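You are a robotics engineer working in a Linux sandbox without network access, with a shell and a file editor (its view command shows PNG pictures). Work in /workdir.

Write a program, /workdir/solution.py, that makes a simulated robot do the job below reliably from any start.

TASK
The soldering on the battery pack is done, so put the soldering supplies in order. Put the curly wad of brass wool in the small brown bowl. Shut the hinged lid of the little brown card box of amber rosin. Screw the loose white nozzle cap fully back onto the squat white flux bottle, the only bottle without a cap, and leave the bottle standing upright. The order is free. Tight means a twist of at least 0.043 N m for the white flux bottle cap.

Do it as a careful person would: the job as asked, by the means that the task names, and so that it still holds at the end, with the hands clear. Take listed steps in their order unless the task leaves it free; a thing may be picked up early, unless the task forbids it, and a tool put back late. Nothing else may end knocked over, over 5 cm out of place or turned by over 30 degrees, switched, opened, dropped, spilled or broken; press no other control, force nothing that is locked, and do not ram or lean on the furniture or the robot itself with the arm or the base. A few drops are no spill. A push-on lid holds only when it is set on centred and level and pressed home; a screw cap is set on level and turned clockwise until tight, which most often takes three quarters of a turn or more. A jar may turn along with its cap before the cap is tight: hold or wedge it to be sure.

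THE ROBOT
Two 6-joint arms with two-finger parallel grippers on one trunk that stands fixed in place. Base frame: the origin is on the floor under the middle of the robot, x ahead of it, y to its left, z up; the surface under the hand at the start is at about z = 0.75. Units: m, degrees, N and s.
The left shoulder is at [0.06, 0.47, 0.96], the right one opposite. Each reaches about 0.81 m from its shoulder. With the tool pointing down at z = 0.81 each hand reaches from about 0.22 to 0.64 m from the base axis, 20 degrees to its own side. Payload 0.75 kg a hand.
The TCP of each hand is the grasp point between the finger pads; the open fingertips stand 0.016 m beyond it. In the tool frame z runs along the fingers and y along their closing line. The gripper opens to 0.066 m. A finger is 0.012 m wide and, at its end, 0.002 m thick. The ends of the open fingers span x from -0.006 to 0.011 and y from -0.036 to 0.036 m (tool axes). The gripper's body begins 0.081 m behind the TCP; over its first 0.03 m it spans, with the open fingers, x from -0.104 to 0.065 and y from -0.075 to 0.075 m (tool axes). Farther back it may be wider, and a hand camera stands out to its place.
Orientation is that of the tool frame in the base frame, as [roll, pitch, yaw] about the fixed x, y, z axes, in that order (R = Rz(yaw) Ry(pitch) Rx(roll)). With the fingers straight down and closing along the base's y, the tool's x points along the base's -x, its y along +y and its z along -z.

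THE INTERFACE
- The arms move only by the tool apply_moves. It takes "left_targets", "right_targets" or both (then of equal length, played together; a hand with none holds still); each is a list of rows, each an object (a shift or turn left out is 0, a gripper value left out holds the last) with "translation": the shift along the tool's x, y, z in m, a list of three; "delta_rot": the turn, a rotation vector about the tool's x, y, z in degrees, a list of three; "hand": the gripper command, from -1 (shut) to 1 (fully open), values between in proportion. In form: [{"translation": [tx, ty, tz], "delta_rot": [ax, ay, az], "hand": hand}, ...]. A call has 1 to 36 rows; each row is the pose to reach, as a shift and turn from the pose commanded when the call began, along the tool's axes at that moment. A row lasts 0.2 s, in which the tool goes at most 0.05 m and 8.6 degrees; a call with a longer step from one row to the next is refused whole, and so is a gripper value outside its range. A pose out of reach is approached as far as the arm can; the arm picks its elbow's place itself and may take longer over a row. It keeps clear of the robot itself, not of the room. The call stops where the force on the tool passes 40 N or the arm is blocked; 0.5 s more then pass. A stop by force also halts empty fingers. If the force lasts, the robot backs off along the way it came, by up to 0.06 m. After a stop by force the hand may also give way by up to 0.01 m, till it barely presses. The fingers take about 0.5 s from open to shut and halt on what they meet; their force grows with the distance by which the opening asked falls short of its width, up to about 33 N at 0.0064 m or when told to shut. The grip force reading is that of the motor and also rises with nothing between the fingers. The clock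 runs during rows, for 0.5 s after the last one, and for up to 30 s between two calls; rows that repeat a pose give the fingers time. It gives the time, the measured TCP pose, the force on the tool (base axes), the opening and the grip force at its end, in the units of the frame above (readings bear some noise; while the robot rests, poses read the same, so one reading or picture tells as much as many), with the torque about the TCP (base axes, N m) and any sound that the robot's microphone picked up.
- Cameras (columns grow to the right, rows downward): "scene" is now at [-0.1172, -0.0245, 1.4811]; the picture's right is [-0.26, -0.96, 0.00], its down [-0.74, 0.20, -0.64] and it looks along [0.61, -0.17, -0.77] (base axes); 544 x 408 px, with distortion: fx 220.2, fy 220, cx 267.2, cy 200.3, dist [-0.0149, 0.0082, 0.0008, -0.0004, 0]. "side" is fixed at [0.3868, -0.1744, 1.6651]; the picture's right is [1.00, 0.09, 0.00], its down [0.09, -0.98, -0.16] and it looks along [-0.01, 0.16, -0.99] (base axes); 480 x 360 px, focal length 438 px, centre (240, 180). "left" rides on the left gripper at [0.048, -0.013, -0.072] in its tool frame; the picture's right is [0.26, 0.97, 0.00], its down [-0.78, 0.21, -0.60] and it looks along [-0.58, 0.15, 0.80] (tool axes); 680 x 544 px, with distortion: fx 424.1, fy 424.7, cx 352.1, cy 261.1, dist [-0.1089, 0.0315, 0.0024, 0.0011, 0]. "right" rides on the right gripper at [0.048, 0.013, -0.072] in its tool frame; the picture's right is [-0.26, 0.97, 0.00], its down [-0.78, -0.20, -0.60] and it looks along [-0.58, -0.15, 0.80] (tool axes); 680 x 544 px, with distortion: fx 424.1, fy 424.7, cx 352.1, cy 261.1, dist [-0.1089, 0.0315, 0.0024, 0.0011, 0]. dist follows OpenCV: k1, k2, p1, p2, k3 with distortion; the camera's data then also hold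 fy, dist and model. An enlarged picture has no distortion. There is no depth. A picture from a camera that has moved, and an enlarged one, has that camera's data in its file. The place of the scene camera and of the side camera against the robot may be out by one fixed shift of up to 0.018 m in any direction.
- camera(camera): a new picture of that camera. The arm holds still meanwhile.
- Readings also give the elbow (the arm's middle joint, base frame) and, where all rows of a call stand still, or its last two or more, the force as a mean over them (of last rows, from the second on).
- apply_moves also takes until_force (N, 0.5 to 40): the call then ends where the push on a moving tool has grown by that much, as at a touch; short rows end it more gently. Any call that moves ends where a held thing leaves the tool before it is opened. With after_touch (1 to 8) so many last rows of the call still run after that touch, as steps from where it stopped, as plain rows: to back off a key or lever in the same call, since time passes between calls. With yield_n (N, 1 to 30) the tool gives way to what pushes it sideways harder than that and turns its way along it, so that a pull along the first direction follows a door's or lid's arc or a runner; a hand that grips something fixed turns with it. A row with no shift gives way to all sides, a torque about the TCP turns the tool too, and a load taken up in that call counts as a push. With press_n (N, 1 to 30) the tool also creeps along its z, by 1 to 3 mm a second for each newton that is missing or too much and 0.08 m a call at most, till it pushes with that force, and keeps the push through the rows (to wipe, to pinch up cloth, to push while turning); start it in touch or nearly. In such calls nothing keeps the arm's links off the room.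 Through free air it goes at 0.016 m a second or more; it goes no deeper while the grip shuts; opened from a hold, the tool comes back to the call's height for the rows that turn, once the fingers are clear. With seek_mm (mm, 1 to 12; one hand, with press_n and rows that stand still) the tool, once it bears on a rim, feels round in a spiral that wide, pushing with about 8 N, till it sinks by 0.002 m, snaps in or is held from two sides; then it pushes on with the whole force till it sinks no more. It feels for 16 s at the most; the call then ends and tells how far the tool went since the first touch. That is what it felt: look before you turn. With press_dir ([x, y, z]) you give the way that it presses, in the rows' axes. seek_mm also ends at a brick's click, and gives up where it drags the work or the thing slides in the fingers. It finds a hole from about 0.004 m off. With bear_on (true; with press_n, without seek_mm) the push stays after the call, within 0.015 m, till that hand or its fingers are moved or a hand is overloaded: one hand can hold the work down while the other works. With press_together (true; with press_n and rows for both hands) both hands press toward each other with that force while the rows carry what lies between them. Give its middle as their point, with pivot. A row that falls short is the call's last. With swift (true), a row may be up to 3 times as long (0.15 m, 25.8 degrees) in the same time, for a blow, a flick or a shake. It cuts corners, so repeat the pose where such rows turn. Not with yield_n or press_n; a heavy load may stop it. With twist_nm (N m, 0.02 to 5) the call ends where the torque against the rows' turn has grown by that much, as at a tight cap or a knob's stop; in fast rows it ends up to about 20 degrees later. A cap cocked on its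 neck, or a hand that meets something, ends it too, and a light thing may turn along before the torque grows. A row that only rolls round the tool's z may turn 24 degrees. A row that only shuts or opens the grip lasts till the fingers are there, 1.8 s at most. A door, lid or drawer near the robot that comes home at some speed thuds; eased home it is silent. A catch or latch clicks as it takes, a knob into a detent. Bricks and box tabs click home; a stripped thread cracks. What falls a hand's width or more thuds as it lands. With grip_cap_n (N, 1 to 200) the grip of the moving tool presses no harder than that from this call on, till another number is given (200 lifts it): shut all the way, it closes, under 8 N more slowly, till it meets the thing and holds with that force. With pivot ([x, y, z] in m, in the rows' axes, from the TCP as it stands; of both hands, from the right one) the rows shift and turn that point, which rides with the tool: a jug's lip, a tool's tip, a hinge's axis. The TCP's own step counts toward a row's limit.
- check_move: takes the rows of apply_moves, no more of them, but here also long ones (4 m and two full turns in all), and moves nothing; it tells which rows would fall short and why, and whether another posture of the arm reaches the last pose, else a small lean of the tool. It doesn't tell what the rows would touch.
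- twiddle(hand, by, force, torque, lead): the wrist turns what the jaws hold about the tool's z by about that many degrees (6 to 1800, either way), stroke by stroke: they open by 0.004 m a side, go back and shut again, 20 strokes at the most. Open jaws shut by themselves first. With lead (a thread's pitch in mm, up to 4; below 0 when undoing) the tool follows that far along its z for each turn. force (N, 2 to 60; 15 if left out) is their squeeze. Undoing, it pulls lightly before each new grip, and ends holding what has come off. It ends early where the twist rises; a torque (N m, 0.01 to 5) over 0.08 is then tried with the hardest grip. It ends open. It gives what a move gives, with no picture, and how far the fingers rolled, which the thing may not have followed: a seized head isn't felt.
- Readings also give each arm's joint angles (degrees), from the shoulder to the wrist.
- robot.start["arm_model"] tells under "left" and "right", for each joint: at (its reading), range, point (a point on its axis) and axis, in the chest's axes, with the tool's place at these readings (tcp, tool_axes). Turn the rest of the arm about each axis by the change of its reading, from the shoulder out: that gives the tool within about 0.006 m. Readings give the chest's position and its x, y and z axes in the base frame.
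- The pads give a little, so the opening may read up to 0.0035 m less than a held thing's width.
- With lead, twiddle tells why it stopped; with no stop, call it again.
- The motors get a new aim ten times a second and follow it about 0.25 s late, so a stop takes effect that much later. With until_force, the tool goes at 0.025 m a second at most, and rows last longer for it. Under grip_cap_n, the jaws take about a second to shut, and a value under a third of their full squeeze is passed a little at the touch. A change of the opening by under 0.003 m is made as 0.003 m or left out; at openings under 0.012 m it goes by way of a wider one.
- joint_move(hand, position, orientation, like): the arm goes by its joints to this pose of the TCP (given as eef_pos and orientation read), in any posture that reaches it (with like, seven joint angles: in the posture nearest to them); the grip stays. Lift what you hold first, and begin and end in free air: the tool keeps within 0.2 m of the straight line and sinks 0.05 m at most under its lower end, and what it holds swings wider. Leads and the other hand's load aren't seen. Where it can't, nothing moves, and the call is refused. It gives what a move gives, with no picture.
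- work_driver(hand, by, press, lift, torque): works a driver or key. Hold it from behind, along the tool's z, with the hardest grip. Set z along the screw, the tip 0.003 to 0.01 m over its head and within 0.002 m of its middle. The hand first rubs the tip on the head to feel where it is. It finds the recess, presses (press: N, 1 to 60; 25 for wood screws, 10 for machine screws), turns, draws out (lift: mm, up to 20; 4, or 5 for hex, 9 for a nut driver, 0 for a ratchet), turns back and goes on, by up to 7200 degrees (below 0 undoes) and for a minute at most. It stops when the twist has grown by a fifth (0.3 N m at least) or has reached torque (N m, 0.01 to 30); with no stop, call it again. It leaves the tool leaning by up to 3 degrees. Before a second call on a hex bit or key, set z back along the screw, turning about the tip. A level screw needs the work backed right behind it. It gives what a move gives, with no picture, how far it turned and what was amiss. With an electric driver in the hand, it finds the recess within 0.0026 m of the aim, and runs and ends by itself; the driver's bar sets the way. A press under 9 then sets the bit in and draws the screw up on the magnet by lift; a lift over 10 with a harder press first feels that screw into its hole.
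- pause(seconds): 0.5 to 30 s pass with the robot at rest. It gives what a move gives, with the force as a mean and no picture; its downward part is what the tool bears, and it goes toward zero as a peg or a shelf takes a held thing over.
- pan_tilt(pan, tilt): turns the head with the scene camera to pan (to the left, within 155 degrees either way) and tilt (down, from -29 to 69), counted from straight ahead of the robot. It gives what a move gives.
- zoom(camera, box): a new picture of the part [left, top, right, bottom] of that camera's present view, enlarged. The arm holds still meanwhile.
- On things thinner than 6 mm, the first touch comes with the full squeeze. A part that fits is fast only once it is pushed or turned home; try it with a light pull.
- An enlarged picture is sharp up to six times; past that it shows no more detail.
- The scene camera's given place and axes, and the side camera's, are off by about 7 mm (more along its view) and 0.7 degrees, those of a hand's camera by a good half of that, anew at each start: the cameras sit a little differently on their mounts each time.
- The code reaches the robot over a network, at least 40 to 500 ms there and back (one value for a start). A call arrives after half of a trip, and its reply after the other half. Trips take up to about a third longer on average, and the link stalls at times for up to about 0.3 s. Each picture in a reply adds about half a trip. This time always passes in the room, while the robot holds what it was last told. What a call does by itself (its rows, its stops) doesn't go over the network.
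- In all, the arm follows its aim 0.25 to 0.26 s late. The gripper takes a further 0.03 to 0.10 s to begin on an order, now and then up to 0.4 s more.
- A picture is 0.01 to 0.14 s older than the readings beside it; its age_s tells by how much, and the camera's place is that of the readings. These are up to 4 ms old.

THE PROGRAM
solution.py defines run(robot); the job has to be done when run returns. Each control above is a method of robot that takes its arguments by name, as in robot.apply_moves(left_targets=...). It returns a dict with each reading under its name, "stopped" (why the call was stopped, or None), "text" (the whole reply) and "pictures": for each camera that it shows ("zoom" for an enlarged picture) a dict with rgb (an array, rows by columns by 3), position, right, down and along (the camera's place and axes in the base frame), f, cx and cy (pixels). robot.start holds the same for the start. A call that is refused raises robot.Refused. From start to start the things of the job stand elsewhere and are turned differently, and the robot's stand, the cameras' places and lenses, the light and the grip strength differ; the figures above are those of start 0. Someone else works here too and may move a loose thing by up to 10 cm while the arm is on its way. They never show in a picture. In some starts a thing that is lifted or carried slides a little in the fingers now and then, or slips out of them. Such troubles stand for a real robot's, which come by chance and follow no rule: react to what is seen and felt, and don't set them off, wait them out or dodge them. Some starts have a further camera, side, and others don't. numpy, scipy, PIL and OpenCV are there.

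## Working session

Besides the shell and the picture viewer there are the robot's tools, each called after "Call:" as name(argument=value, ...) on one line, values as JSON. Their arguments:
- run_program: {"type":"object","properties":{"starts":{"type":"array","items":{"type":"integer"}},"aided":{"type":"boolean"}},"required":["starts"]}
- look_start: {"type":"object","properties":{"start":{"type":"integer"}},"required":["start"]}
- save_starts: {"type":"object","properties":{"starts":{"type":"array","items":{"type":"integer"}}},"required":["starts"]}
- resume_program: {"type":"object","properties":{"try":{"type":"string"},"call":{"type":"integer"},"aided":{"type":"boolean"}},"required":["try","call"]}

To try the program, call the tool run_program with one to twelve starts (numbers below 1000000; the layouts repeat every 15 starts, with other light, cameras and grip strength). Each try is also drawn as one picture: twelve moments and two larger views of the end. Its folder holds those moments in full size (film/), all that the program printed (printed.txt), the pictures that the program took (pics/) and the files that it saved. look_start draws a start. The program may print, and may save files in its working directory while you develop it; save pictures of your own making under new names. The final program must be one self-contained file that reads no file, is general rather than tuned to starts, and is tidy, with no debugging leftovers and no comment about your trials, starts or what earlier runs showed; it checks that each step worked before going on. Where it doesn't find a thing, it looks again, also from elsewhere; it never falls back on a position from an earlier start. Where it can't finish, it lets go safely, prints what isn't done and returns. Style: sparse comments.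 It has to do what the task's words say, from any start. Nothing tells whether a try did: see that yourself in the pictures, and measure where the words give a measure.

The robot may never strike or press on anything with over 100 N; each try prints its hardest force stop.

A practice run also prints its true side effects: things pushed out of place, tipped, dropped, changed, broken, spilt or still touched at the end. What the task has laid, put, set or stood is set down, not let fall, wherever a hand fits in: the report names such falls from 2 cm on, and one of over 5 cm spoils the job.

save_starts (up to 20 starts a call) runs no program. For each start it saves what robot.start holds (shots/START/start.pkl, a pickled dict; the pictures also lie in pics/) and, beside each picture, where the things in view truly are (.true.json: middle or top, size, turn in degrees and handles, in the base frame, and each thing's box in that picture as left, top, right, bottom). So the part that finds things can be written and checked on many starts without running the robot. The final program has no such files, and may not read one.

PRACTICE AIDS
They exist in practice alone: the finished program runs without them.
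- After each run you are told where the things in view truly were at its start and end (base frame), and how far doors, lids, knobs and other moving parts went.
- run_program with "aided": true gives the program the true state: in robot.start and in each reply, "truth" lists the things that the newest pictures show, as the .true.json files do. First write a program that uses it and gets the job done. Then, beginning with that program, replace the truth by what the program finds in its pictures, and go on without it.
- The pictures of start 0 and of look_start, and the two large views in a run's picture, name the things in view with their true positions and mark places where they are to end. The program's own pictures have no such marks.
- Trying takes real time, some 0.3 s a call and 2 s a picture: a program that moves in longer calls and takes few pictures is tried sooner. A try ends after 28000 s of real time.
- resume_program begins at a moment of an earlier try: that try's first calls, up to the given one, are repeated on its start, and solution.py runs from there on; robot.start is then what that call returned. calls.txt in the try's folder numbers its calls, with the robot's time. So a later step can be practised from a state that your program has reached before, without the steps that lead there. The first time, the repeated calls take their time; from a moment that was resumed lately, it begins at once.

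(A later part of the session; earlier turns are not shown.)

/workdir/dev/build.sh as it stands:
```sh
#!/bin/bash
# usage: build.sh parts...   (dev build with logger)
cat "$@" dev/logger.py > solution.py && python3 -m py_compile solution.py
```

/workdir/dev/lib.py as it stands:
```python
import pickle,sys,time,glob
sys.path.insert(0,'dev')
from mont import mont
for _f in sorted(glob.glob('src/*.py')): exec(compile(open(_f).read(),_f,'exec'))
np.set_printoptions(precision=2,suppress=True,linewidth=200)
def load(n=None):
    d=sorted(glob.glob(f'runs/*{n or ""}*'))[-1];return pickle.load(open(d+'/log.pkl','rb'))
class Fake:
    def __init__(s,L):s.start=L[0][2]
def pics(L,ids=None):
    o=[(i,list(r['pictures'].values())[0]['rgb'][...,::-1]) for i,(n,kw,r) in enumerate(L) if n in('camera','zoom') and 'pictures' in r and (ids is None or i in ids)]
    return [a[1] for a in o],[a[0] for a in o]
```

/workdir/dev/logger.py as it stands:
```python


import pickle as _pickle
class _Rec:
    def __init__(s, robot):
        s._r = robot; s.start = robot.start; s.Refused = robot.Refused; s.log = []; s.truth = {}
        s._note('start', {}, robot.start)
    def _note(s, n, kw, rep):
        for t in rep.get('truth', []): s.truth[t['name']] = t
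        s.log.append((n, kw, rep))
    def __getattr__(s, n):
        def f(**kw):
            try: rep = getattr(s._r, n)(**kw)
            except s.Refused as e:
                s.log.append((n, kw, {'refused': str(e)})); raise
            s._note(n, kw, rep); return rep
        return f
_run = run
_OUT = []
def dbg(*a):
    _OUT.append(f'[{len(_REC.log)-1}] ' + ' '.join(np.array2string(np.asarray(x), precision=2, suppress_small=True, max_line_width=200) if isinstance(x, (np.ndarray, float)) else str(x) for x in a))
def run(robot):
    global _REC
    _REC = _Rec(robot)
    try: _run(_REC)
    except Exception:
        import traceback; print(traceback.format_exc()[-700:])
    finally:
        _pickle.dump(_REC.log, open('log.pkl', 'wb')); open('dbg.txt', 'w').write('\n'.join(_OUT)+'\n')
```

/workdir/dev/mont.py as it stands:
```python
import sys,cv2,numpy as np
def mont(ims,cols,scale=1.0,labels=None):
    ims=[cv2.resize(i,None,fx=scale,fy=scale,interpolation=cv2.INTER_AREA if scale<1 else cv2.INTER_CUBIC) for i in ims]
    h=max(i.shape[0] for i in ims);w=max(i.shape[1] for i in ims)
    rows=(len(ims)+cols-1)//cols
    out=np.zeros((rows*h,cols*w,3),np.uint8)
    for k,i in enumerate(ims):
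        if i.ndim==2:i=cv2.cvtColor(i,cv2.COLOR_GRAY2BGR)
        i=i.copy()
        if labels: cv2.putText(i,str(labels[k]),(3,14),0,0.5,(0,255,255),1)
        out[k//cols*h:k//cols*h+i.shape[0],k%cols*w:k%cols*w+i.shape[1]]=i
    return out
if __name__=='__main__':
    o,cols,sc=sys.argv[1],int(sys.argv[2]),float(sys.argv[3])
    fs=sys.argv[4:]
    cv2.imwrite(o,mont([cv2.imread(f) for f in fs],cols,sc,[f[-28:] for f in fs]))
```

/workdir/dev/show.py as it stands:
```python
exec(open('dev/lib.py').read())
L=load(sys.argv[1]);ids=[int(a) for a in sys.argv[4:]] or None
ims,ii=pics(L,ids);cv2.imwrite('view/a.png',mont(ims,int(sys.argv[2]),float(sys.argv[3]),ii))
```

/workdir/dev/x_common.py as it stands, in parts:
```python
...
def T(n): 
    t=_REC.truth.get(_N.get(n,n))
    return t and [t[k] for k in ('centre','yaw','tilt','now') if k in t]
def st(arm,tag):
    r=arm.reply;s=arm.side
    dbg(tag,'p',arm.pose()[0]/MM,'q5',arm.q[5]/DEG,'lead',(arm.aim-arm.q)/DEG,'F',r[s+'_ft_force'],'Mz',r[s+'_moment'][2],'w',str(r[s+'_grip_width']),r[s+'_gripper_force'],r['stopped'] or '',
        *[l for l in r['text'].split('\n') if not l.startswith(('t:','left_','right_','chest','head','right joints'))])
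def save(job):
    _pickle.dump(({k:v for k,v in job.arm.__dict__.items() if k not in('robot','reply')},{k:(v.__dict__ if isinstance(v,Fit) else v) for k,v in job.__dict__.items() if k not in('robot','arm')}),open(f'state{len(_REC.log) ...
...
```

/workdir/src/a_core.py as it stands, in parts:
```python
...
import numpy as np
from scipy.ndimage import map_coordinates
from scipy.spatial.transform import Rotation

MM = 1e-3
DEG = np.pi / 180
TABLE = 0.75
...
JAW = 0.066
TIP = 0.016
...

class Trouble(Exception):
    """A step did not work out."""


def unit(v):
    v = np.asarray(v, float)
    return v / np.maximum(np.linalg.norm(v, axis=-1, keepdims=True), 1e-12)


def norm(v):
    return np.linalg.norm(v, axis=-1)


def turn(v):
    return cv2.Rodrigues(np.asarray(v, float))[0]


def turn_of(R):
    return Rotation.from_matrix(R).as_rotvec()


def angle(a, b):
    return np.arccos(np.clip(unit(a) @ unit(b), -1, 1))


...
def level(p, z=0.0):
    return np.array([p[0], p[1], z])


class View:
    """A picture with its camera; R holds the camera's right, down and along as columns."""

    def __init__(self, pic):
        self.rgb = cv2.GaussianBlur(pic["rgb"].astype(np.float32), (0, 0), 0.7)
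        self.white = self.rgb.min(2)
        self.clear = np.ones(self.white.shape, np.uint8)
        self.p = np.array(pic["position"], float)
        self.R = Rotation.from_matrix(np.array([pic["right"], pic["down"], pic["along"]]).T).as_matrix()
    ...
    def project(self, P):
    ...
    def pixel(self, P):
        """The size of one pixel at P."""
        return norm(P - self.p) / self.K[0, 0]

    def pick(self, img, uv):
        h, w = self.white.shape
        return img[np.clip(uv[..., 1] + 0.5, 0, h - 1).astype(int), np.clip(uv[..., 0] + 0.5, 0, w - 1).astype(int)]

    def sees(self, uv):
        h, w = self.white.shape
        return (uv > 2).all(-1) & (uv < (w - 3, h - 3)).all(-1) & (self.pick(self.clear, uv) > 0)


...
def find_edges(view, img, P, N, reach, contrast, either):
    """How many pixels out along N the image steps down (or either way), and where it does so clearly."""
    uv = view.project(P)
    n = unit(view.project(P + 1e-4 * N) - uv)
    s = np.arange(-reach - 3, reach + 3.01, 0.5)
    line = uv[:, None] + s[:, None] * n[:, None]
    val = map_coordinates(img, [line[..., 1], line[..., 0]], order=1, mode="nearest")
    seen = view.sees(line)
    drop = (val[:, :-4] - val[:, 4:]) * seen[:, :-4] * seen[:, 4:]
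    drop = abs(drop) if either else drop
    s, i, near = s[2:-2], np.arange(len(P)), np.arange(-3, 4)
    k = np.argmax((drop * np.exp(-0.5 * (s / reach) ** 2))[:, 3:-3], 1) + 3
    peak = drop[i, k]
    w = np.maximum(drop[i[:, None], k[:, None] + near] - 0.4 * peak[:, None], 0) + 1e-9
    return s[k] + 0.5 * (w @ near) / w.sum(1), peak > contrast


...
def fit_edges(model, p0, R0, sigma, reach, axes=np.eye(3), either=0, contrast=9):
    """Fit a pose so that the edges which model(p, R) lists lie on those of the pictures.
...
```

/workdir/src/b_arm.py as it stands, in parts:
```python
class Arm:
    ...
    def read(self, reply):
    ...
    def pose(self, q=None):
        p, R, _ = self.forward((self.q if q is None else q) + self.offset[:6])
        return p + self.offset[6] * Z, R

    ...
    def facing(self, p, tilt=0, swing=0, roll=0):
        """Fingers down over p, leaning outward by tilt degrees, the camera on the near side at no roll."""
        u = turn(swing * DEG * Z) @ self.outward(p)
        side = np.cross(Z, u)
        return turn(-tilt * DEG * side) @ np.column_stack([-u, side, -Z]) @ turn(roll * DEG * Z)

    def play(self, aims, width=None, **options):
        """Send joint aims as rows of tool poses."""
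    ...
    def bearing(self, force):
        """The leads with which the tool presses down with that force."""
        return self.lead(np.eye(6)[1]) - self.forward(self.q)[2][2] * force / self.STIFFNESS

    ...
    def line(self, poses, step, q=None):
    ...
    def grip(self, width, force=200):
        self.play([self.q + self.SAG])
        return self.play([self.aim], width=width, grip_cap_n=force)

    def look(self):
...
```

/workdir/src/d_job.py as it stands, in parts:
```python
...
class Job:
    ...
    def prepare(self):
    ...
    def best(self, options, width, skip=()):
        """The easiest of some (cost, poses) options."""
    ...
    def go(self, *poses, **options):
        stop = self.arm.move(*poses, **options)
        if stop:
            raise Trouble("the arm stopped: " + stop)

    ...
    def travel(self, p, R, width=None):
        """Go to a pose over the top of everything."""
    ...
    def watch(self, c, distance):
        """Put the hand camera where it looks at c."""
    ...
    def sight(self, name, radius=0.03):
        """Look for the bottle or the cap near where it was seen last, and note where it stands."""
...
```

```bash
cd /workdir; cat $(ls -d runs/*|tail -1)/dbg.txt
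```

```text
[2] -81 [ 423.12 -102.68  835.75] ld [0.86 0.28 0.34] Fz 14.1 Mz -0.01 [[0.424, -0.1, 0.83], -81.0, 0] [[0.424, -0.1, 0.785], 145.0, 0]
[3] -1 [ 422.11 -102.59  834.86] ld [0.78 0.24 0.35] Fz 14.3 Mz 0. [[0.425, -0.1, 0.829], -161.0, 1] [[0.424, -0.1, 0.785], 144.0, 0]
[4] 78 [ 421.52 -102.49  834.17] ld [0.73 0.18 0.46] Fz 10.7 Mz 0.03 [[0.424, -0.101, 0.829], 119.0, 1] [[0.424, -0.101, 0.785], 144.0, 1]
[5] 158 [ 422.21 -102.59  833.07] ld [0.56 0.26 0.31] Fz 14.4 Mz 0.09 [[0.423, -0.102, 0.828], 39.0, 0] [[0.423, -0.102, 0.785], 146.0, 0]
[8] 158 [ 423.51 -100.88  835.14] ld [-1.61 -0.04 -0.1 ] Fz -0.7 Mz 0.01 [[0.424, -0.101, 0.828], 39.0, 0] [[0.424, -0.101, 0.785], 145.0, 0]
[10] -159 [ 423.93 -100.77  836.34] ld [-1.55 -0.34 -0.54] Fz -1.5 Mz -0.05 [[0.424, -0.101, 0.828], 39.0, 0] [[0.424, -0.101, 0.785], 145.0, 0]
[13] -159 [ 424.23 -100.66  836.64] ld [-1.62 -0.39  0.09] Fz 0.6 Mz -0.04 [[0.423, -0.1, 0.828], 39.0, 0] [[0.423, -0.101, 0.785], 145.0, 0]
[15] -127 [ 425.22 -103.07  835.36] ld [1.93 0.74 0.43] Fz 22.4 Mz 0.09 [[0.423, -0.101, 0.827], 8.0, 0] [[0.423, -0.101, 0.785], 145.0, 0]
[16] -96 [ 424.82 -103.58  835.07] ld [1.88 0.77 1.03] Fz 25.3 Mz 0.22 [[0.423, -0.099, 0.827], -20.0, 0] [[0.423, -0.099, 0.785], 127.0, 0]
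[17] -64 [ 424.53 -103.47  835.17] ld [1.91 0.71 0.74] Fz 19.1 Mz 0.11 [[0.425, -0.098, 0.827], -51.0, 0] [[0.425, -0.098, 0.785], 96.0, 0]
[18] -32 [ 424.13 -103.18  835.17] ld [1.9  0.73 0.86] Fz 20.2 Mz 0.19 [[0.427, -0.097, 0.827], -83.0, 0] [[0.427, -0.097, 0.785], 64.0, 0]
[19] 0 [ 424.32 -103.08  835.17] ld [1.87 0.79 0.91] Fz 20.7 Mz 0.11 [[0.429, -0.098, 0.827], -115.0, 1] [[0.429, -0.098, 0.785], 32.0, 0]
[20] 31 [ 424.92 -103.47  835.07] ld [1.96 0.6  0.92] Fz 25.3 Mz 0.18 [[0.431, -0.101, 0.827], -146.0, 1] [[0.431, -0.1, 0.785], 0.0, 0]
[21] 63 [ 424.92 -103.88  835.07] ld [1.93 0.67 1.02] Fz 24.5 Mz 0.26 [[0.431, -0.104, 0.827], -178.0, 1] [[0.431, -0.104, 0.785], -31.0, 0]
[22] 95 [ 424.53 -104.68  835.08] ld [1.96 0.61 0.97] Fz 23.5 Mz 0.21 [[0.429, -0.106, 0.827], 150.0, 1] [[0.429, -0.106, 0.785], -63.0, 0]
[23] 127 [ 424.33 -104.57  835.08] ld [1.99 0.54 0.84] Fz 23.7 Mz 0.3 [[0.426, -0.107, 0.827], 118.0, 0] [[0.427, -0.107, 0.785], -95.0, 0]
[24] 159 [ 424.03 -104.27  835.17] ld [2.02 0.5  0.92] Fz 23.4 Mz 0.22 [[0.424, -0.107, 0.827], 86.0, 0] [[0.424, -0.107, 0.785], -127.0, 0]
[27] 159 [ 424.33 -103.97  835.87] ld [-1.61 -0.33  0.23] Fz -1.6 Mz 0.01 [[0.424, -0.107, 0.827], 86.0, 0] [[0.424, -0.107, 0.785], -128.0, 0]
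[29] -159 [ 425.13 -103.77  836.87] ld [-1.61 -0.26 -0.5 ] Fz -2. Mz -0.07 [[0.424, -0.107, 0.827], 86.0, 0] [[0.424, -0.107, 0.785], -128.0, 0]
[32] -159 [ 425.63 -103.46  837.06] ld [-1.6  -0.46  0.14] Fz -0.7 Mz 0.03 [[0.375, -0.097, 0.827], -90.0, 0] [[0.375, -0.097, 0.785], 56.0, 0]
[34] -96 [ 406.09 -123.65  784.3 ] ld [-0.4  -0.26  0.52] Fz 3.4 Mz 0. [[0.375, -0.097, 0.827], -90.0, 0] [[0.375, -0.097, 0.785], 56.0, 0]
[35] -32 [ 409.45 -120.63  783.34] ld [-0.72 -0.64  0.47] Fz 2.7 Mz 0.05 [[0.375, -0.097, 0.827], -90.0, 0] [[0.375, -0.097, 0.785], 56.0, 0]
[36] 31 [ 410.55 -119.63  784.13] ld [-0.76 -0.26  0.54] Fz 1.6 Mz 0.01 [[0.375, -0.097, 0.827], -90.0, 0] [[0.375, -0.097, 0.785], 56.0, 0]
[37] 96 [ 409.75 -119.73  784.03] ld [-0.72 -0.33  0.35] Fz 1.4 Mz -0.04 [[0.375, -0.097, 0.827], -90.0, 0] [[0.375, -0.097, 0.785], 56.0, 0]
[38] 159 [ 409.55 -119.83  783.83] ld [-0.69 -0.44  0.37] Fz 1. Mz -0.03 [[0.375, -0.097, 0.827], -90.0, 0] [[0.375, -0.097, 0.785], 57.0, 0]
[41] 160 [ 410.25 -119.52  783.82] ld [-1.63 -0.42 -0.08] Fz -2.2 Mz 0.01 [[0.362, -0.089, 0.827], -92.0, 0] [[0.362, -0.089, 0.785], 54.0, 0]
[43] -159 [ 411.45 -118.92  784.71] ld [-1.61 -0.27 -0.59] Fz -3. Mz -0.03 [[0.362, -0.089, 0.827], -92.0, 0] [[0.362, -0.089, 0.785], 54.0, 0]
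```

```bash
cd /workdir
python3 - <<'E'
exec(open('dev/lib.py').read())
ims=[];lab=[]
for r in ('002_start0','003_start1','003_start2','003_start3','003_start7'):
    L=load(r);c=np.array([.457,.07 if r[-1]!='2' else .02,.765]);o=[]
    for i,e in enumerate(L):
        p=e[2].get('pictures',{}).get('right')
        if p:
            v=View(p);uv=v.project(c)
            if v.sees(uv):o.append((norm(v.p-c),i,uv,p['rgb']))
    for d,i,uv,im in sorted(o,key=lambda a:a[0])[:2]:
        x,y=np.clip(uv.astype(int)-130,0,(680-260,544-260));ims.append(im[y:y+260,x:x+260,::-1]);lab.append(f'{r} {i} {d:.2f}')
cv2.imwrite('view/a.png',mont(ims,5,1.3,lab))
E
```

```text
(no output)
```

View /workdir/view/a.png

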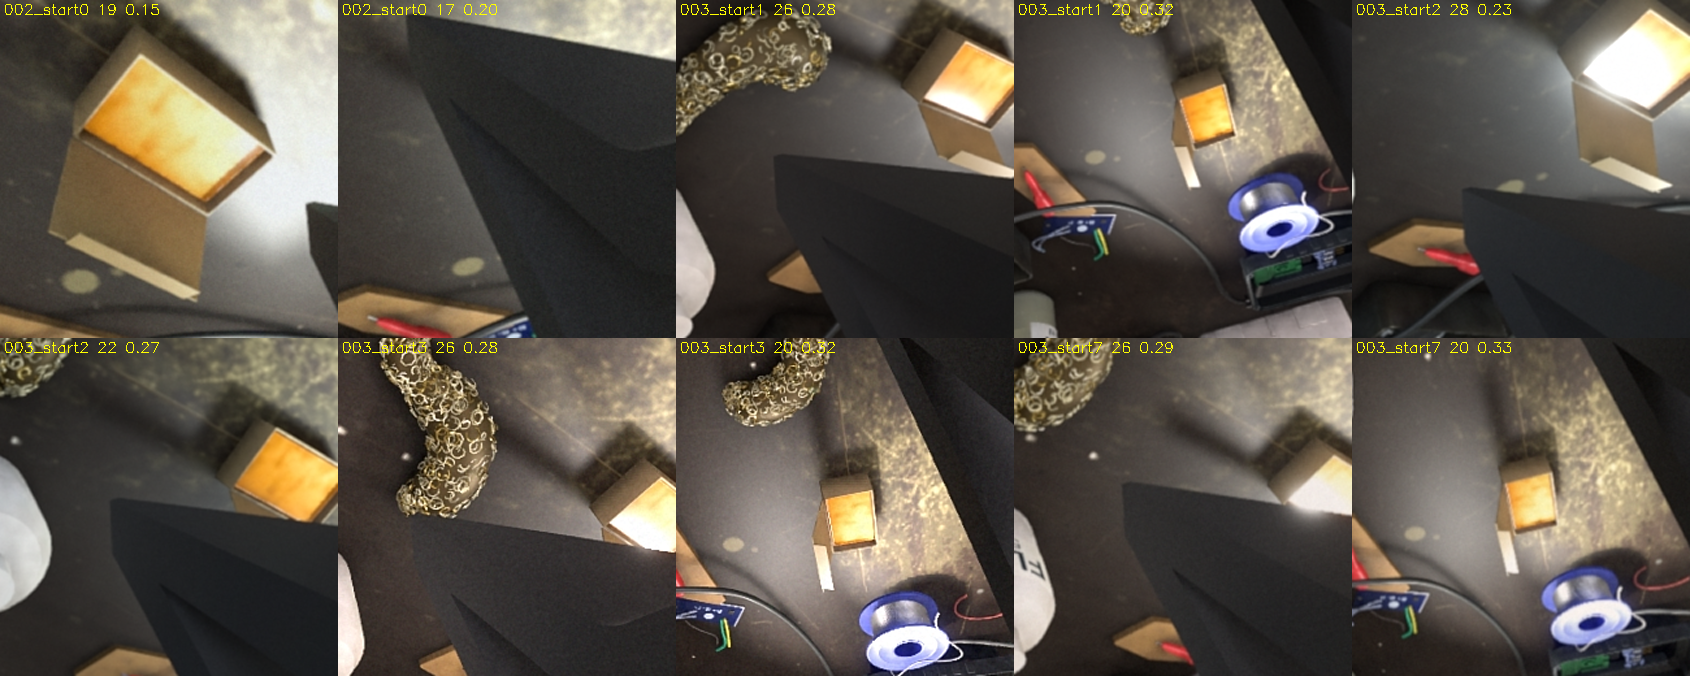

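```bash
cd /workdir; python3 - <<'E'
s=open('/workdir/src/a_core.py').read()
s=s.replace('''    val = map_coordinates(img, [line[..., 1], line[..., 0]], order=1, mode="nearest")
    seen = view.sees(line)
    drop = (val[:, :-4] - val[:, 4:]) * seen[:, :-4] * seen[:, 4:]
    drop = abs(drop) if either else drop
''','''    val, seen = sample(img, line), view.sees(line)
    drop = np.atleast_3d(val[:, :-4] - val[:, 4:])
    drop = (abs(drop) if either else drop).max(2) * seen[:, :-4] * seen[:, 4:]
''')
s=s.replace("from scipy.ndimage import map_coordinates\n","")
s=s.replace('''class View:''','''def sample(img, uv):
    return cv2.remap(img, uv.astype(np.float32), None, cv2.INTER_LINEAR, borderMode=cv2.BORDER_REPLICATE)


def grid(half, step):
    k = np.arange(-round(half / step), round(half / step) + 1) * step
    return np.stack(np.meshgrid(k, k, [0]), -1)[:, :, 0]


class View:''')
s=s.replace('''

class Trouble''','''BOWL = np.array([(33, 0), (45, 26), (45, 27)]) * MM
# Half the rosin box across and along its hinge, and its height.
BOX = np.array([13.6, 23.4, 14.3]) * MM


class Trouble''',1)
open('/workdir/src/a_core.py','w').write(s)
E
cat >> src/c_find.py <<'E'


def lid_point(opening, along, clear=0.0):
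    """A point at a distance from the hinge and clear of the lid's outer face, in the box's frame."""
    c, s = np.cos(opening), np.sin(opening)
    return np.array([BOX[0] - along * c + clear * s, 0, BOX[2] + along * s + clear * c])


def box_edges(opening, p, R, eye, step):
    """Points and normals on the edges of the rosin box that the eye sees; the hinge is on its +x side."""
    e = (eye - p) @ R
    hinge, brim, half = lid_point(0, 0), lid_point(opening, 2 * BOX[0]), BOX[1] * Y
    top = [BOX * (x, y, 1) for x, y in ((1, 1), (-1, 1), (-1, -1), (1, -1))]
    faces = [np.cross(top[i] - top[i - 1], Z) @ (e - top[i]) > 0 for i in range(4)]
    edges = [(top[i - 1], top[i]) for i in range(4)]
    edges += [(level(top[i - 1]), level(top[i])) for i in range(4) if faces[i]]
    edges += [(level(top[i - 1]), top[i - 1]) for i in range(4) if faces[i] != faces[i - 1]]
    if opening:
        edges += [(hinge + half, brim + half), (hinge - half, brim - half), (brim + half, brim - half)]
    P, N = [], []
    for a, b in edges:
        across = np.cross(b - a, unit(a - e))
        n = max(1, int(norm(across) / step))
        P.append(a + (np.arange(n)[:, None] + 0.5) / n * (b - a))
        N.append(np.tile(unit(across), (n, 1)))
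    P, N = np.vstack(P), np.vstack(N)
    out = lid_point(opening, 0, 1) - hinge
    rays = unit(e - P)
    depth = (hinge - P) @ out / (rays @ out + 1e-9)
    hit = P + rays * depth[:, None] - (hinge + brim) / 2
    shown = (depth < MM) | (abs(hit[:, 1]) > BOX[1]) | (norm(hit[:, ::2]) > BOX[0])
    return P[shown] @ R.T + p, N[shown] @ R.T


def fit_box(view, centre, yaws, openings, radius):
    """The pose of the box and its lid's angle that suit the picture best."""
    step = max(1.5 * MM, 1.2 * view.pixel(centre))
    soft = np.sqrt(cv2.GaussianBlur(view.rgb, (0, 0), 0.3 * step / view.pixel(centre)) + 10)
    shifts = grid(radius, step).reshape(-1, 1, 3)
    guesses = []
    for yaw, opening in product(yaws, openings):
        P, N = box_edges(opening, centre, turn(yaw * Z), view.p, 5 * MM)
        a, b = (view.project(P + shifts + side * 0.7 * step * N) for side in (-1, 1))
        seen = view.sees(a) & view.sees(b)
        strength = np.minimum(abs(view.pick(soft, a) - view.pick(soft, b)).max(2), 1.5) * seen
        score = strength.sum(1) / np.maximum(seen.sum(1), 0.7 * len(P))
        guesses.append((score.max(), centre + shifts[score.argmax(), 0], turn(yaw * Z), opening))

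    def refine(p, R, opening):
        def model(a, B):
            return [(view, view.rgb, *box_edges(opening, a, B, view.p, 1.5 * MM))]
        sigma = [0.005, 0.005, 1.5 * MM, 0.01, 0.01, 0.2]
        return fit_edges(model, p, R, sigma, max(3, 1.5 * step / view.pixel(p)), either=np.inf), opening

    fits = [refine(*guess[1:]) for guess in sorted(guesses, key=lambda g: -g[0])[:6]]
    return max(fits, key=lambda f: f[0].score)
E
cat > dev/t2.py <<'E'
exec(open('dev/lib.py').read())
ims=[];lab=[]
for r,ids in (('002_start0',[19]),('003_start1',[20,26]),('003_start2',[28,22]),('003_start3',[20,26]),('003_start7',[20])):
    L=load(r);c=np.array([.45,.07 if r[-1]!='2' else .02,.75])
    for i in ids:
        p=L[i][2]['pictures']['right'];v=View(p);t=time.time()
        f,o=fit_box(v,c,np.radians([-10,0,10]),np.radians([0,60,90,110,130]),.04)
        print(r,i,f.p/MM,turn_of(f.R)/DEG,o/DEG,f.score,f.shown,time.time()-t)
        im=cv2.resize(p['rgb'][...,::-1],None,fx=2,fy=2)
        for u in v.project(box_edges(o,f.p,f.R,v.p,2*MM)[0]):cv2.circle(im,tuple((u*2+1).astype(int).tolist()),1,(0,255,0),-1)
        x,y=np.clip(2*v.project(f.p+.015*Z).astype(int)-200,0,(1360-400,1088-400));ims.append(im[y:y+400,x:x+400]);lab.append(f'{r} {i}')
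cv2.imwrite('view/a.png',mont(ims,4,1,lab))
E
python3 dev/t2.py
```

```text
002_start0 19 [456.07  71.6  751.51] [ 0.14 -0.41 -0.46] 0.0 0.8705035971223022 1.0 0.8697171211242676
003_start1 20 [438.25  30.75 749.33] [-0.48 -0.2   8.5 ] 0.0 0.5871559633027523 1.0 0.7420470714569092
003_start1 26 [428.71  40.42 751.88] [ 0.1  -0.55  7.67] 0.0 0.7294117647058823 0.6589147286821705 0.7367844581604004
003_start2 28 [445.53  14.07 751.03] [0.06 0.36 1.05] 110.0 0.792 0.7440476190476191 0.6507461071014404
003_start2 22 [443.79  21.38 748.18] [-0.26  0.    1.3 ] 0.0 0.6451612903225806 0.8378378378378378 0.720893144607544
003_start3 20 [454.72  85.36 749.62] [ 1.61  0.46 -0.76] 0.0 0.7984496124031008 1.0 0.6782627105712891
003_start3 26 [459.25  84.55 750.11] [ 0.12 -0.06 -3.07] 0.0 0.6962025316455697 0.6370967741935484 0.729731559753418
003_start7 20 [450.27  74.44 746.22] [-1.04 -0.2   1.78] 0.0 0.8015873015873016 1.0 0.7030220031738281
```

View /workdir/view/a.png

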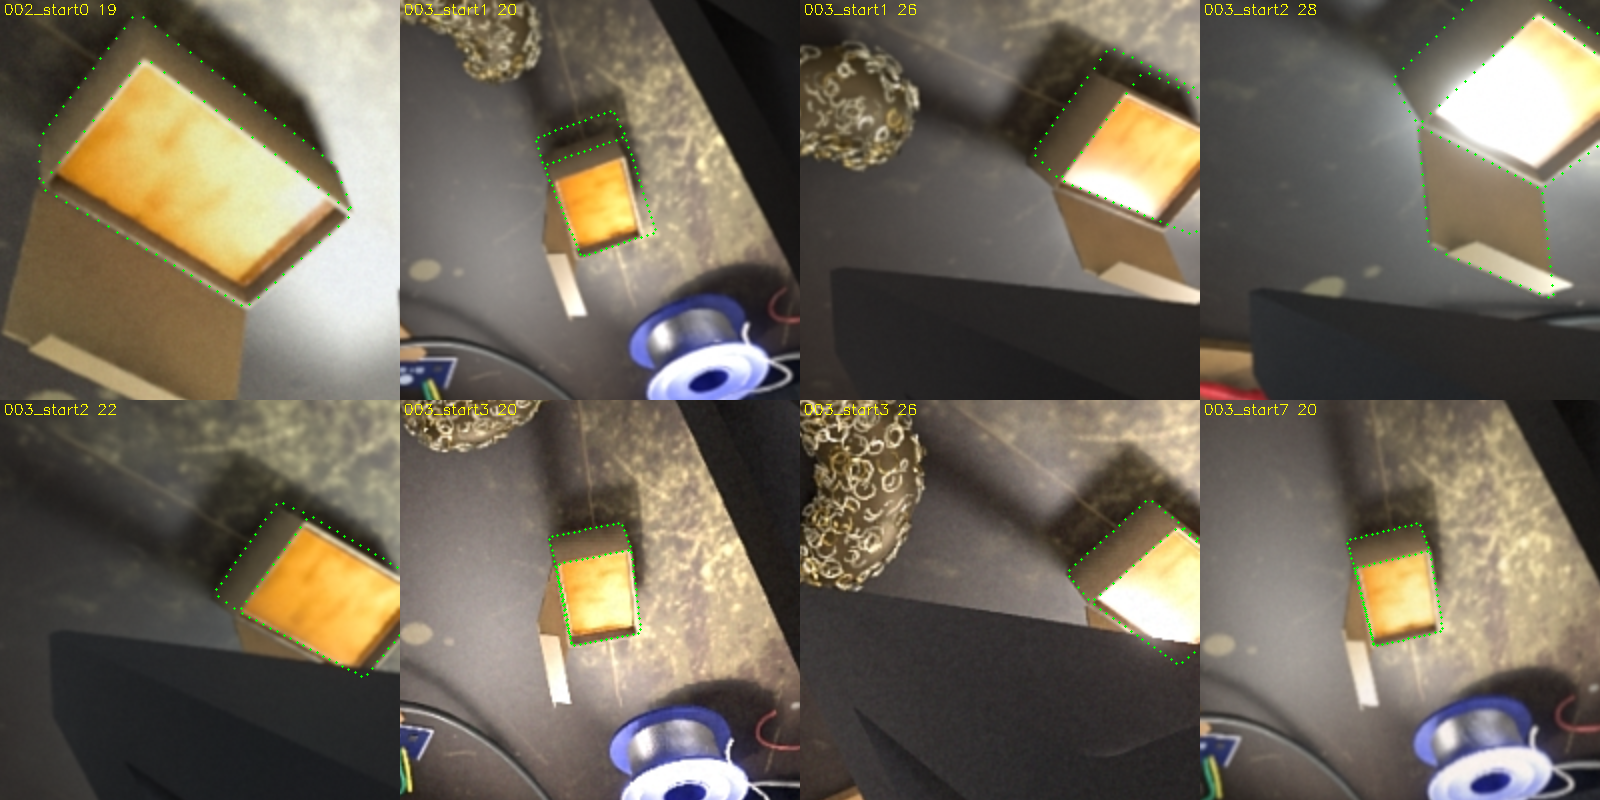

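```bash
cd /workdir; cat > dev/e8.py <<'E'
def run(robot):
    job=Job(robot);arm=job.arm;job.prepare()
    for n in('bottle','wool','bowl'):job.at[n]=level(T(n)[0],TABLE)
    c=job.at['box']=level(T('lid')[0],TABLE)-.019*X
    job.watch(np.array([.5,-.1,.75]),.36);arm.look()
    job.watch(job.at['bottle']-.04*Y,.25);job.sight('bottle',.1);job.at['cap']=job.at['bottle'];job.sight('cap',.16)
    job.watch(job.at['bowl'],.22);arm.look()
    job.watch(job.at['wool'],.22);arm.look()
    job.watch(c,.22);v=arm.look();f,o=fit_box(v,c,[0],[110*DEG],.02);dbg(f.p/MM,f.score)
    w=.022;options=[]
    way=[np.array([.033,0,.06]),np.array([.033,0,.033])]+[lid_point(a*DEG,.02,.002*(a<80)) for a in(90,70,50,30,15,0)]
    for tilt,swing,roll in product(range(10,56,5),range(0,61,10),(180,170,-170,160,-160)):
        R=arm.facing(c,tilt,swing,roll);s=np.sign(R[:,1]@f.R[:,0]);tip=np.array([.003,s*w/2,TIP])
        options.append((tilt/80+(angle(s*R[:,1],f.R[:,0])/(20*DEG))**2,[(f.p+f.R@a-R@tip,R) for a in way]))
    P=job.best(options,w,['box']);R=P[0][1];dbg(R)
    s=np.sign(R[:,1]@f.R[:,0]);tip=np.array([.003,s*w/2,TIP])
    job.travel(P[0][0]-.03*X+.02*Z,R,width=JAW);v=arm.look();f,o=fit_box(v,f.p,[0],[110*DEG],.01);dbg(f.p/MM,f.score)
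    job.box=f;job.R=R;job.tip=tip;arm.grip(w);save(job)
    for a in way:
        job.go((f.p+f.R@a-R@tip,R),step=.004);p,A=arm.pose();st(arm,'lid');arm.look();dbg((p+A@tip-f.p)@f.R/MM,T('lid'),T('box'))
    q=arm.q.copy()
    for F in(2,5,9,14):
        arm.play([q+arm.bearing(F)]*2);p,A=arm.pose();st(arm,'press');dbg((p+A@tip-f.p)@f.R/MM,T('lid'),T('box'))
    job.go((p+.06*Z,A),step=.006);arm.grip(JAW);arm.look();dbg(T('lid'),T('box'))
    job.watch(c,.22);arm.look();save(job)
E
dev/build.sh src/*.py dev/x_common.py dev/e8.py
```

```text
(no output)
```

Call:
run_program(starts=[0], aided=true)

```text
start 0: the program ran to its end; ended at 67 s after 59 calls; force stops 0; side effects: none; picture: runs/015_start0/film.png
truly, at the start (base frame, m): brass wool wad middle [0.479, -0.039, 0.758], turned 97.0 degrees; brown scrap bowl middle [0.516, -0.245, 0.764], turned -114.0 degrees; rosin box lid middle [0.469, 0.07, 0.779], turned to 110.0 degrees (shut 0.0, open 140.0); white flux bottle middle [0.567, -0.031, 0.785], turned 132.0 degrees; red balance wire middle [0.281, 0.131, 0.798]; white balance wire middle [0.272, 0.115, 0.797]; yellow balance wire middle [0.278, 0.14, 0.795]; red power lead middle [0.225, 0.112, 0.79]; bare battery pack middle [0.297, 0.124, 0.773], turned -106.0 degrees; work lamp head middle [0.512, 0.243, 0.919], turned to -0.0 degrees (shut -35.0, open 35.0); grey power lead middle [0.359, 0.191, 0.779]; iron switch middle [0.304, -0.115, 0.773], turned to -12.0 degrees (shut -12.0, open 12.0); solder wire middle [0.413, 0.192, 0.78]; combination pliers middle [0.352, -0.251, 0.758], turned -90.0 degrees; soldering iron middle [0.328, -0.067, 0.76], turned -118.0 degrees; pliers handle middle [0.324, -0.273, 0.758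], turned to 0.0 degrees (shut 0.0, open 32.0)
truly, at the end (base frame, m): brass wool wad middle [0.479, -0.039, 0.758], turned 97.0 degrees; brown scrap bowl middle [0.516, -0.245, 0.764], turned -114.0 degrees; rosin box lid middle [0.445, 0.066, 0.765], turned to -0.0 degrees (shut 0.0, open 140.0); white flux bottle middle [0.567, -0.031, 0.785], turned 132.0 degrees; rosin box middle [0.447, 0.066, 0.757], turned -90.0 degrees; soldering iron middle [0.328, -0.067, 0.76], turned -118.0 degrees; white balance wire middle [0.272, 0.115, 0.797]; bare battery pack middle [0.297, 0.124, 0.773], turned -106.0 degrees; red balance wire middle [0.281, 0.131, 0.798]; yellow balance wire middle [0.278, 0.14, 0.795]; iron switch middle [0.304, -0.115, 0.773], turned to -12.0 degrees (shut -12.0, open 12.0); grey power lead middle [0.359, 0.191, 0.779]; solder wire middle [0.413, 0.192, 0.78]; red power lead middle [0.225, 0.112, 0.79]; solder spool middle [0.425, 0.19, 0.763], turned -90.0 degrees; pink wire offcut middle [0.371, 0.2, 0.751]
truly, parts that move: rosin box lid turns from 0 (shut) to 140 (open) degrees: 110 at the start, -0.1 to 110 on the way, -0 at the end; work lamp head turns from -35 (shut) to 35 (open) degrees: -0 at the start, -0 to -0 on the way, -0 at the end; iron switch turns from -12 (shut) to 12 (open) degrees: -12 at the start, -12 to -12 on the way, -12 at the end; pliers handle turns from 0 (shut) to 32 (open) degrees: 0 at the start, 0 to 0 on the way, 0 at the end; tweezers leg turns from 0 (shut) to 5 (open) degrees: -0 at the start, -0 to -0 on the way, -0 at the end; glue gun trigger turns from 0 (shut) to 20 (open) degrees: -0 at the start, -0 to -0 on the way, -0 at the end
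```

```bash
cd /workdir; cat $(ls -d runs/*|tail -1)/dbg.txt; python3 dev/show.py 015 5 0.5
```

```text
[8] best 0. [45.41 23.38 69.34  0.02 87.3   5.23]
[12] best 0.1 [40.97 39.65 63.51 -0.51 66.88  2.82]
[15] sight bottle [562.52 -32.65 750.06] [-4.48 -1.65  0.06] 1. 1. [[0.567, -0.031, 0.785], 132.0, 0]
[16] sight cap [ 536.51 -115.82  750.38] [-26.01 -83.17   0.38] 1. 1. [[0.54, -0.115, 0.768], -90.0, 0]
[16] best 0. [28.71 27.4  87.28  0.18 64.33  2.79]
[19] best 0.06 [47.84 47.1  51.81  0.18 80.1   2.38]
[22] best 0.2 [56.37 39.35 73.11 -0.87 46.57  3.12]
[25] [446.9  66.7 749.4] 0.76
[25] best 0.94 [ 48.62  57.11  47.94  16.8   47.62 136.71]
[25] [[ 0.07  0.99  0.14]
 [ 0.87 -0.12  0.48]
 [ 0.49  0.09 -0.87]]
[29] [447.91  68.21 750.52] 0.91
[31] saved
[32] lid p [470.1   59.44 821.74] q5 137.09 lead [-0.13 -0.52 -0.58  0.33  0.   -0.36] F [-19.4, -20.0, 2.0] Mz -0.11 w 0.0216 0. 
[33] [34.09 -0.11 60.6 ] [[0.469, 0.07, 0.779], 110.0] [[0.45, 0.07, 0.757], -90.0, 0]
[34] lid p [468.77  58.35 791.45] q5 135.88 lead [ 0.14 -0.78  0.57  0.28 -0.86 -0.3 ] F [3.5, 2.8, 5.1] Mz 0.13 w 0.0216 0. 
[35] [33.38 -1.26 30.16] [[0.469, 0.07, 0.779], 110.0] [[0.45, 0.07, 0.757], -90.0, 0]
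[36] lid p [448.24  59.17 792.98] q5 136.43 lead [ 0.15 -3.15  0.08 -0.08 -0.28 -0.05] F [19.0, 21.6, -7.8] Mz 0.14 w 0.0216 0.1 
[37] [12.85 -0.26 31.26] [[0.461, 0.07, 0.78], 81.8] [[0.45, 0.07, 0.757], -90.0, 0]
[38] lid p [443.27  58.09 792.19] q5 136.02 lead [ 0.14 -2.97 -0.33 -0.07 -0.01  0.14] F [19.6, 20.2, -6.8] Mz 0.07 w 0.0216 0.1 
[39] [ 7.91 -1.23 30.43] [[0.457, 0.07, 0.779], 65.0] [[0.45, 0.07, 0.757], -90.0, 0]
[40] lid p [436.58  58.41 789.39] q5 136.78 lead [ 0.08 -2.99 -0.33  0.32  0.09 -0.18] F [16.8, 21.1, -7.2] Mz 0.18 w 0.0216 0. 
[41] [ 1.33 -0.96 27.44] [[0.452, 0.07, 0.775], 40.2] [[0.45, 0.07, 0.757], -90.0, 0]
[42] lid p [431.68  58.45 785.4 ] q5 136.29 lead [ 0.13 -2.99 -0.18  0.2  -0.12 -0.12] F [16.9, 21.2, -7.3] Mz 0.11 w 0.0216 0.1 
[43] [-3.52 -0.81 23.36] [[0.449, 0.07, 0.77], 22.1] [[0.45, 0.07, 0.757], -90.0, 0]
[44] lid p [429.37  58.26 781.39] q5 136.25 lead [ 0.14 -0.81 -0.38  0.22  0.12 -0.17] F [6.1, 7.6, 1.2] Mz 0.11 w 0.0216 0. 
[45] [-5.71 -1.   19.34] [[0.448, 0.07, 0.767], 8.6] [[0.45, 0.07, 0.757], -90.0, 0]
[46] lid p [429.85  60.25 779.97] q5 136.19 lead [ 0.16 -0.43 -0.61  0.34 -0.48 -0.37] F [-12.5, -16.0, 4.7] Mz 0.13 w 0.0216 0.1 
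[47] [-5.16  1.04 17.98] [[0.448, 0.07, 0.766], 4.8] [[0.45, 0.07, 0.757], -90.0, 0]
[48] press p [429.76  59.65 777.88] q5 136.23 lead [-0.02 -0.13 -0.2   0.13  0.39 -0.04] F [1.4, 2.7, 5.7] Mz 0.05 w 0.0216 0.4  heard: thud
[48] [-5.2   0.41 15.87] [[0.448, 0.07, 0.765], -0.0] [[0.45, 0.07, 0.757], -90.0, 0]
[49] press p [429.36  59.14 777.28] q5 136.27 lead [-0.04  0.49  0.14  0.18  0.86 -0.07] F [-0.9, -2.3, 8.5] Mz -0.12 w 0.0218 0.6 
[49] [-5.61 -0.12 15.23] [[0.448, 0.069, 0.764], -0.0] [[0.45, 0.069, 0.757], -90.0, 0]
[50] press p [428.75  58.43 777.11] q5 135.72 lead [ 0.04  1.31  0.69 -0.23  1.21  0.47] F [7.3, 10.6, 13.4] Mz -0.09 w 0.0221 1.7 
[50] [-6.32 -0.76 14.96] [[0.447, 0.069, 0.764], -0.1] [[0.449, 0.069, 0.757], -90.0, 0]
[51] press p [428.03  57.64 776.93] q5 135.07 lead [ 0.14  2.39  1.23 -0.9   1.81  1.11] F [8.5, 11.9, 18.8] Mz -0.06 w 0.0226 2.5 
[51] [-7.15 -1.48 14.7 ] [[0.446, 0.068, 0.764], -0.1] [[0.448, 0.068, 0.757], -90.0, 1]
[55] [[0.445, 0.066, 0.765], -0.0] [[0.447, 0.066, 0.757], -90.0, 0]
[55] best 0.2 [56.37 39.35 73.11 -0.87 46.57  3.12]
[59] saved
```

View /workdir/view/a.png

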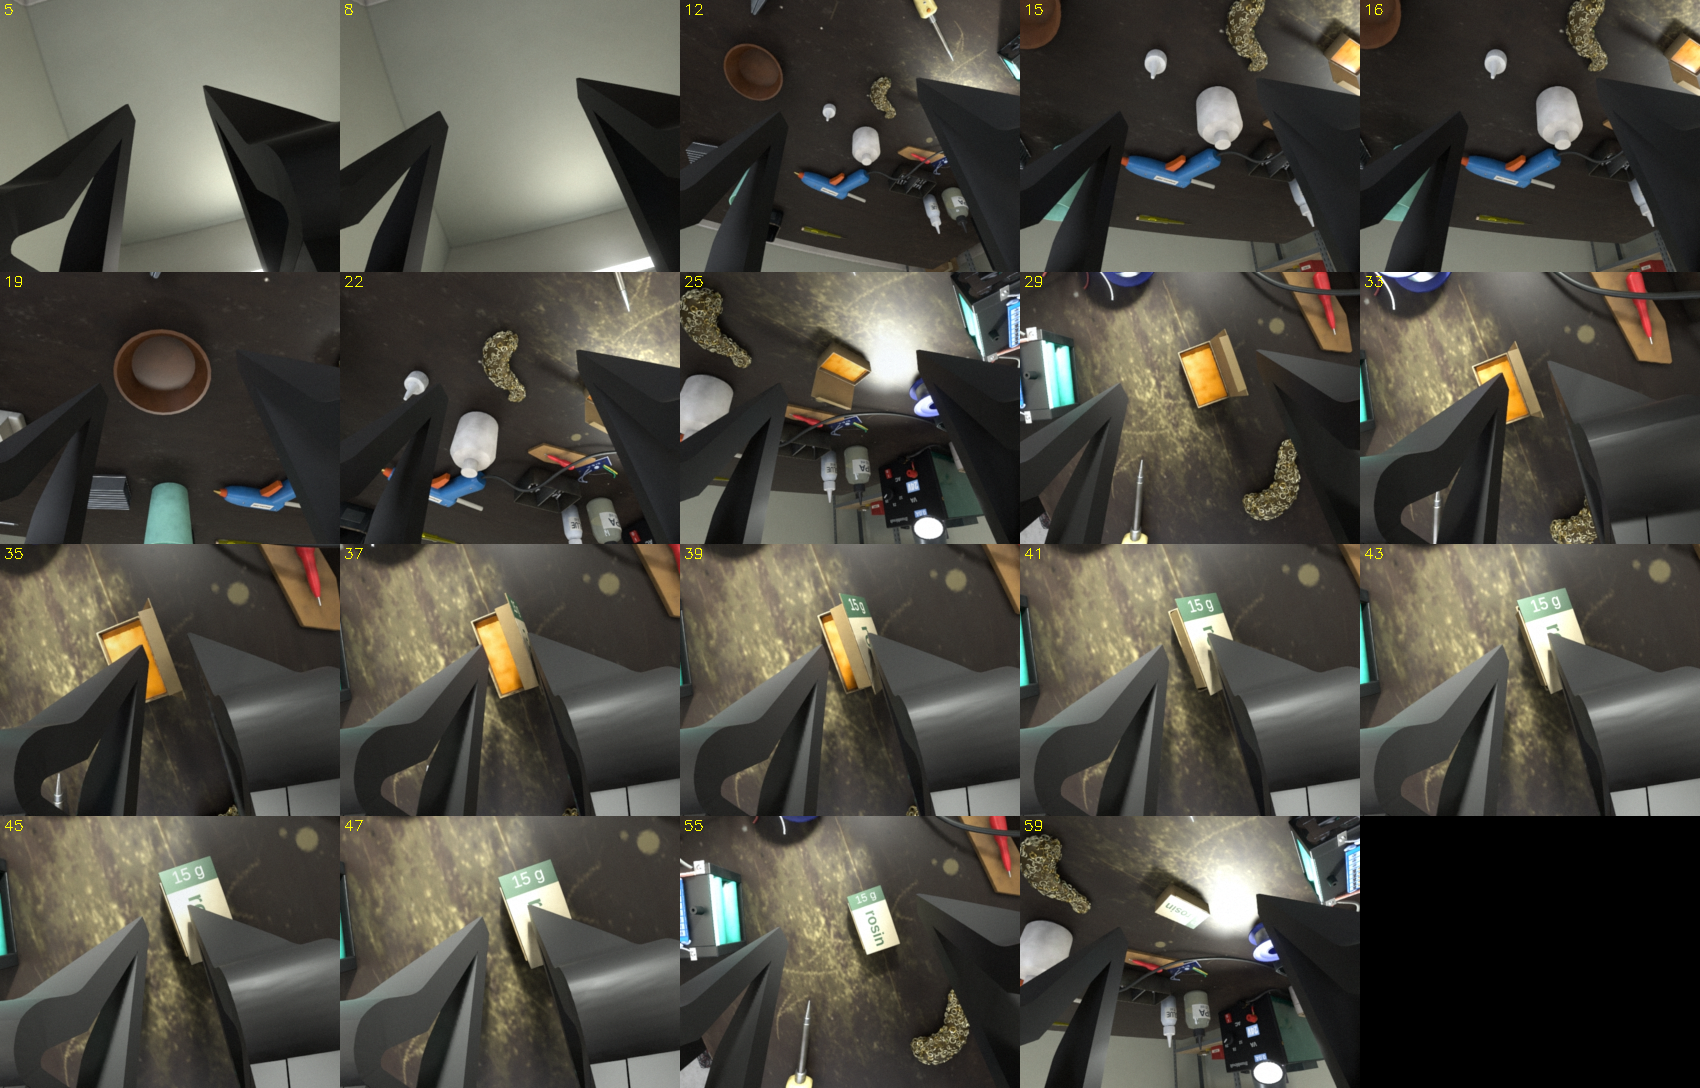

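```bash
cd /workdir
cat > dev/t3.py <<'E'
exec(open('dev/lib.py').read())
def plan_view(view, centre, radius, z, step=MM):
    P = grid(radius, step) + level(centre, z)
    uv = view.project(P)
    return P, sample(view.rgb, uv), view.sees(uv)
def blur(a,s):return cv2.GaussianBlur(a,(0,0),s)
L=load('015');V=[(View(L[i][2]['pictures']['right']),np.array([.48,-.04,0])) for i in(12,22,29)]
for s in(2,5,8,11,16):
    S=pickle.load(open(f'shots/{s}/start.pkl','rb'));V.append((View(S['pictures']['right']),np.array([.48,-.08,0])))
for r in('003_start1','003_start7'):V.append((View(load(r)[4][2]['pictures']['zoom']),np.array([.48,-.04,0])))
A=[];B=[];C=[];D=[]
for v,c in V:
    P,rgb,seen=plan_view(v,c,.11,TABLE+.008)
    g=rgb.mean(2);m=blur(g,3);e=blur(abs(g-cv2.medianBlur(g,5)),3)/(m+10)
    s=blur(rgb,2);y=(s[...,:2].min(2)-s[...,2])/(s.mean(2)+10)
    e2=blur(np.minimum(*[blur(abs(cv2.morphologyEx(g,op,np.ones((5,5)))),1.5) for op in(cv2.MORPH_TOPHAT,cv2.MORPH_BLACKHAT)]),1.5)/(m+10)
    A.append(rgb[...,::-1].astype(np.uint8));B.append(cv2.applyColorMap(np.clip(e*2550,0,255).astype(np.uint8),2));C.append(cv2.applyColorMap(np.clip(y*510,0,255).astype(np.uint8),2));D.append(cv2.applyColorMap(np.clip(e2*1275,0,255).astype(np.uint8),2))
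cv2.imwrite('view/a.png',mont(A+B+D+C,10,.8))
E
python3 dev/t3.py
```

```text
(no output)
```

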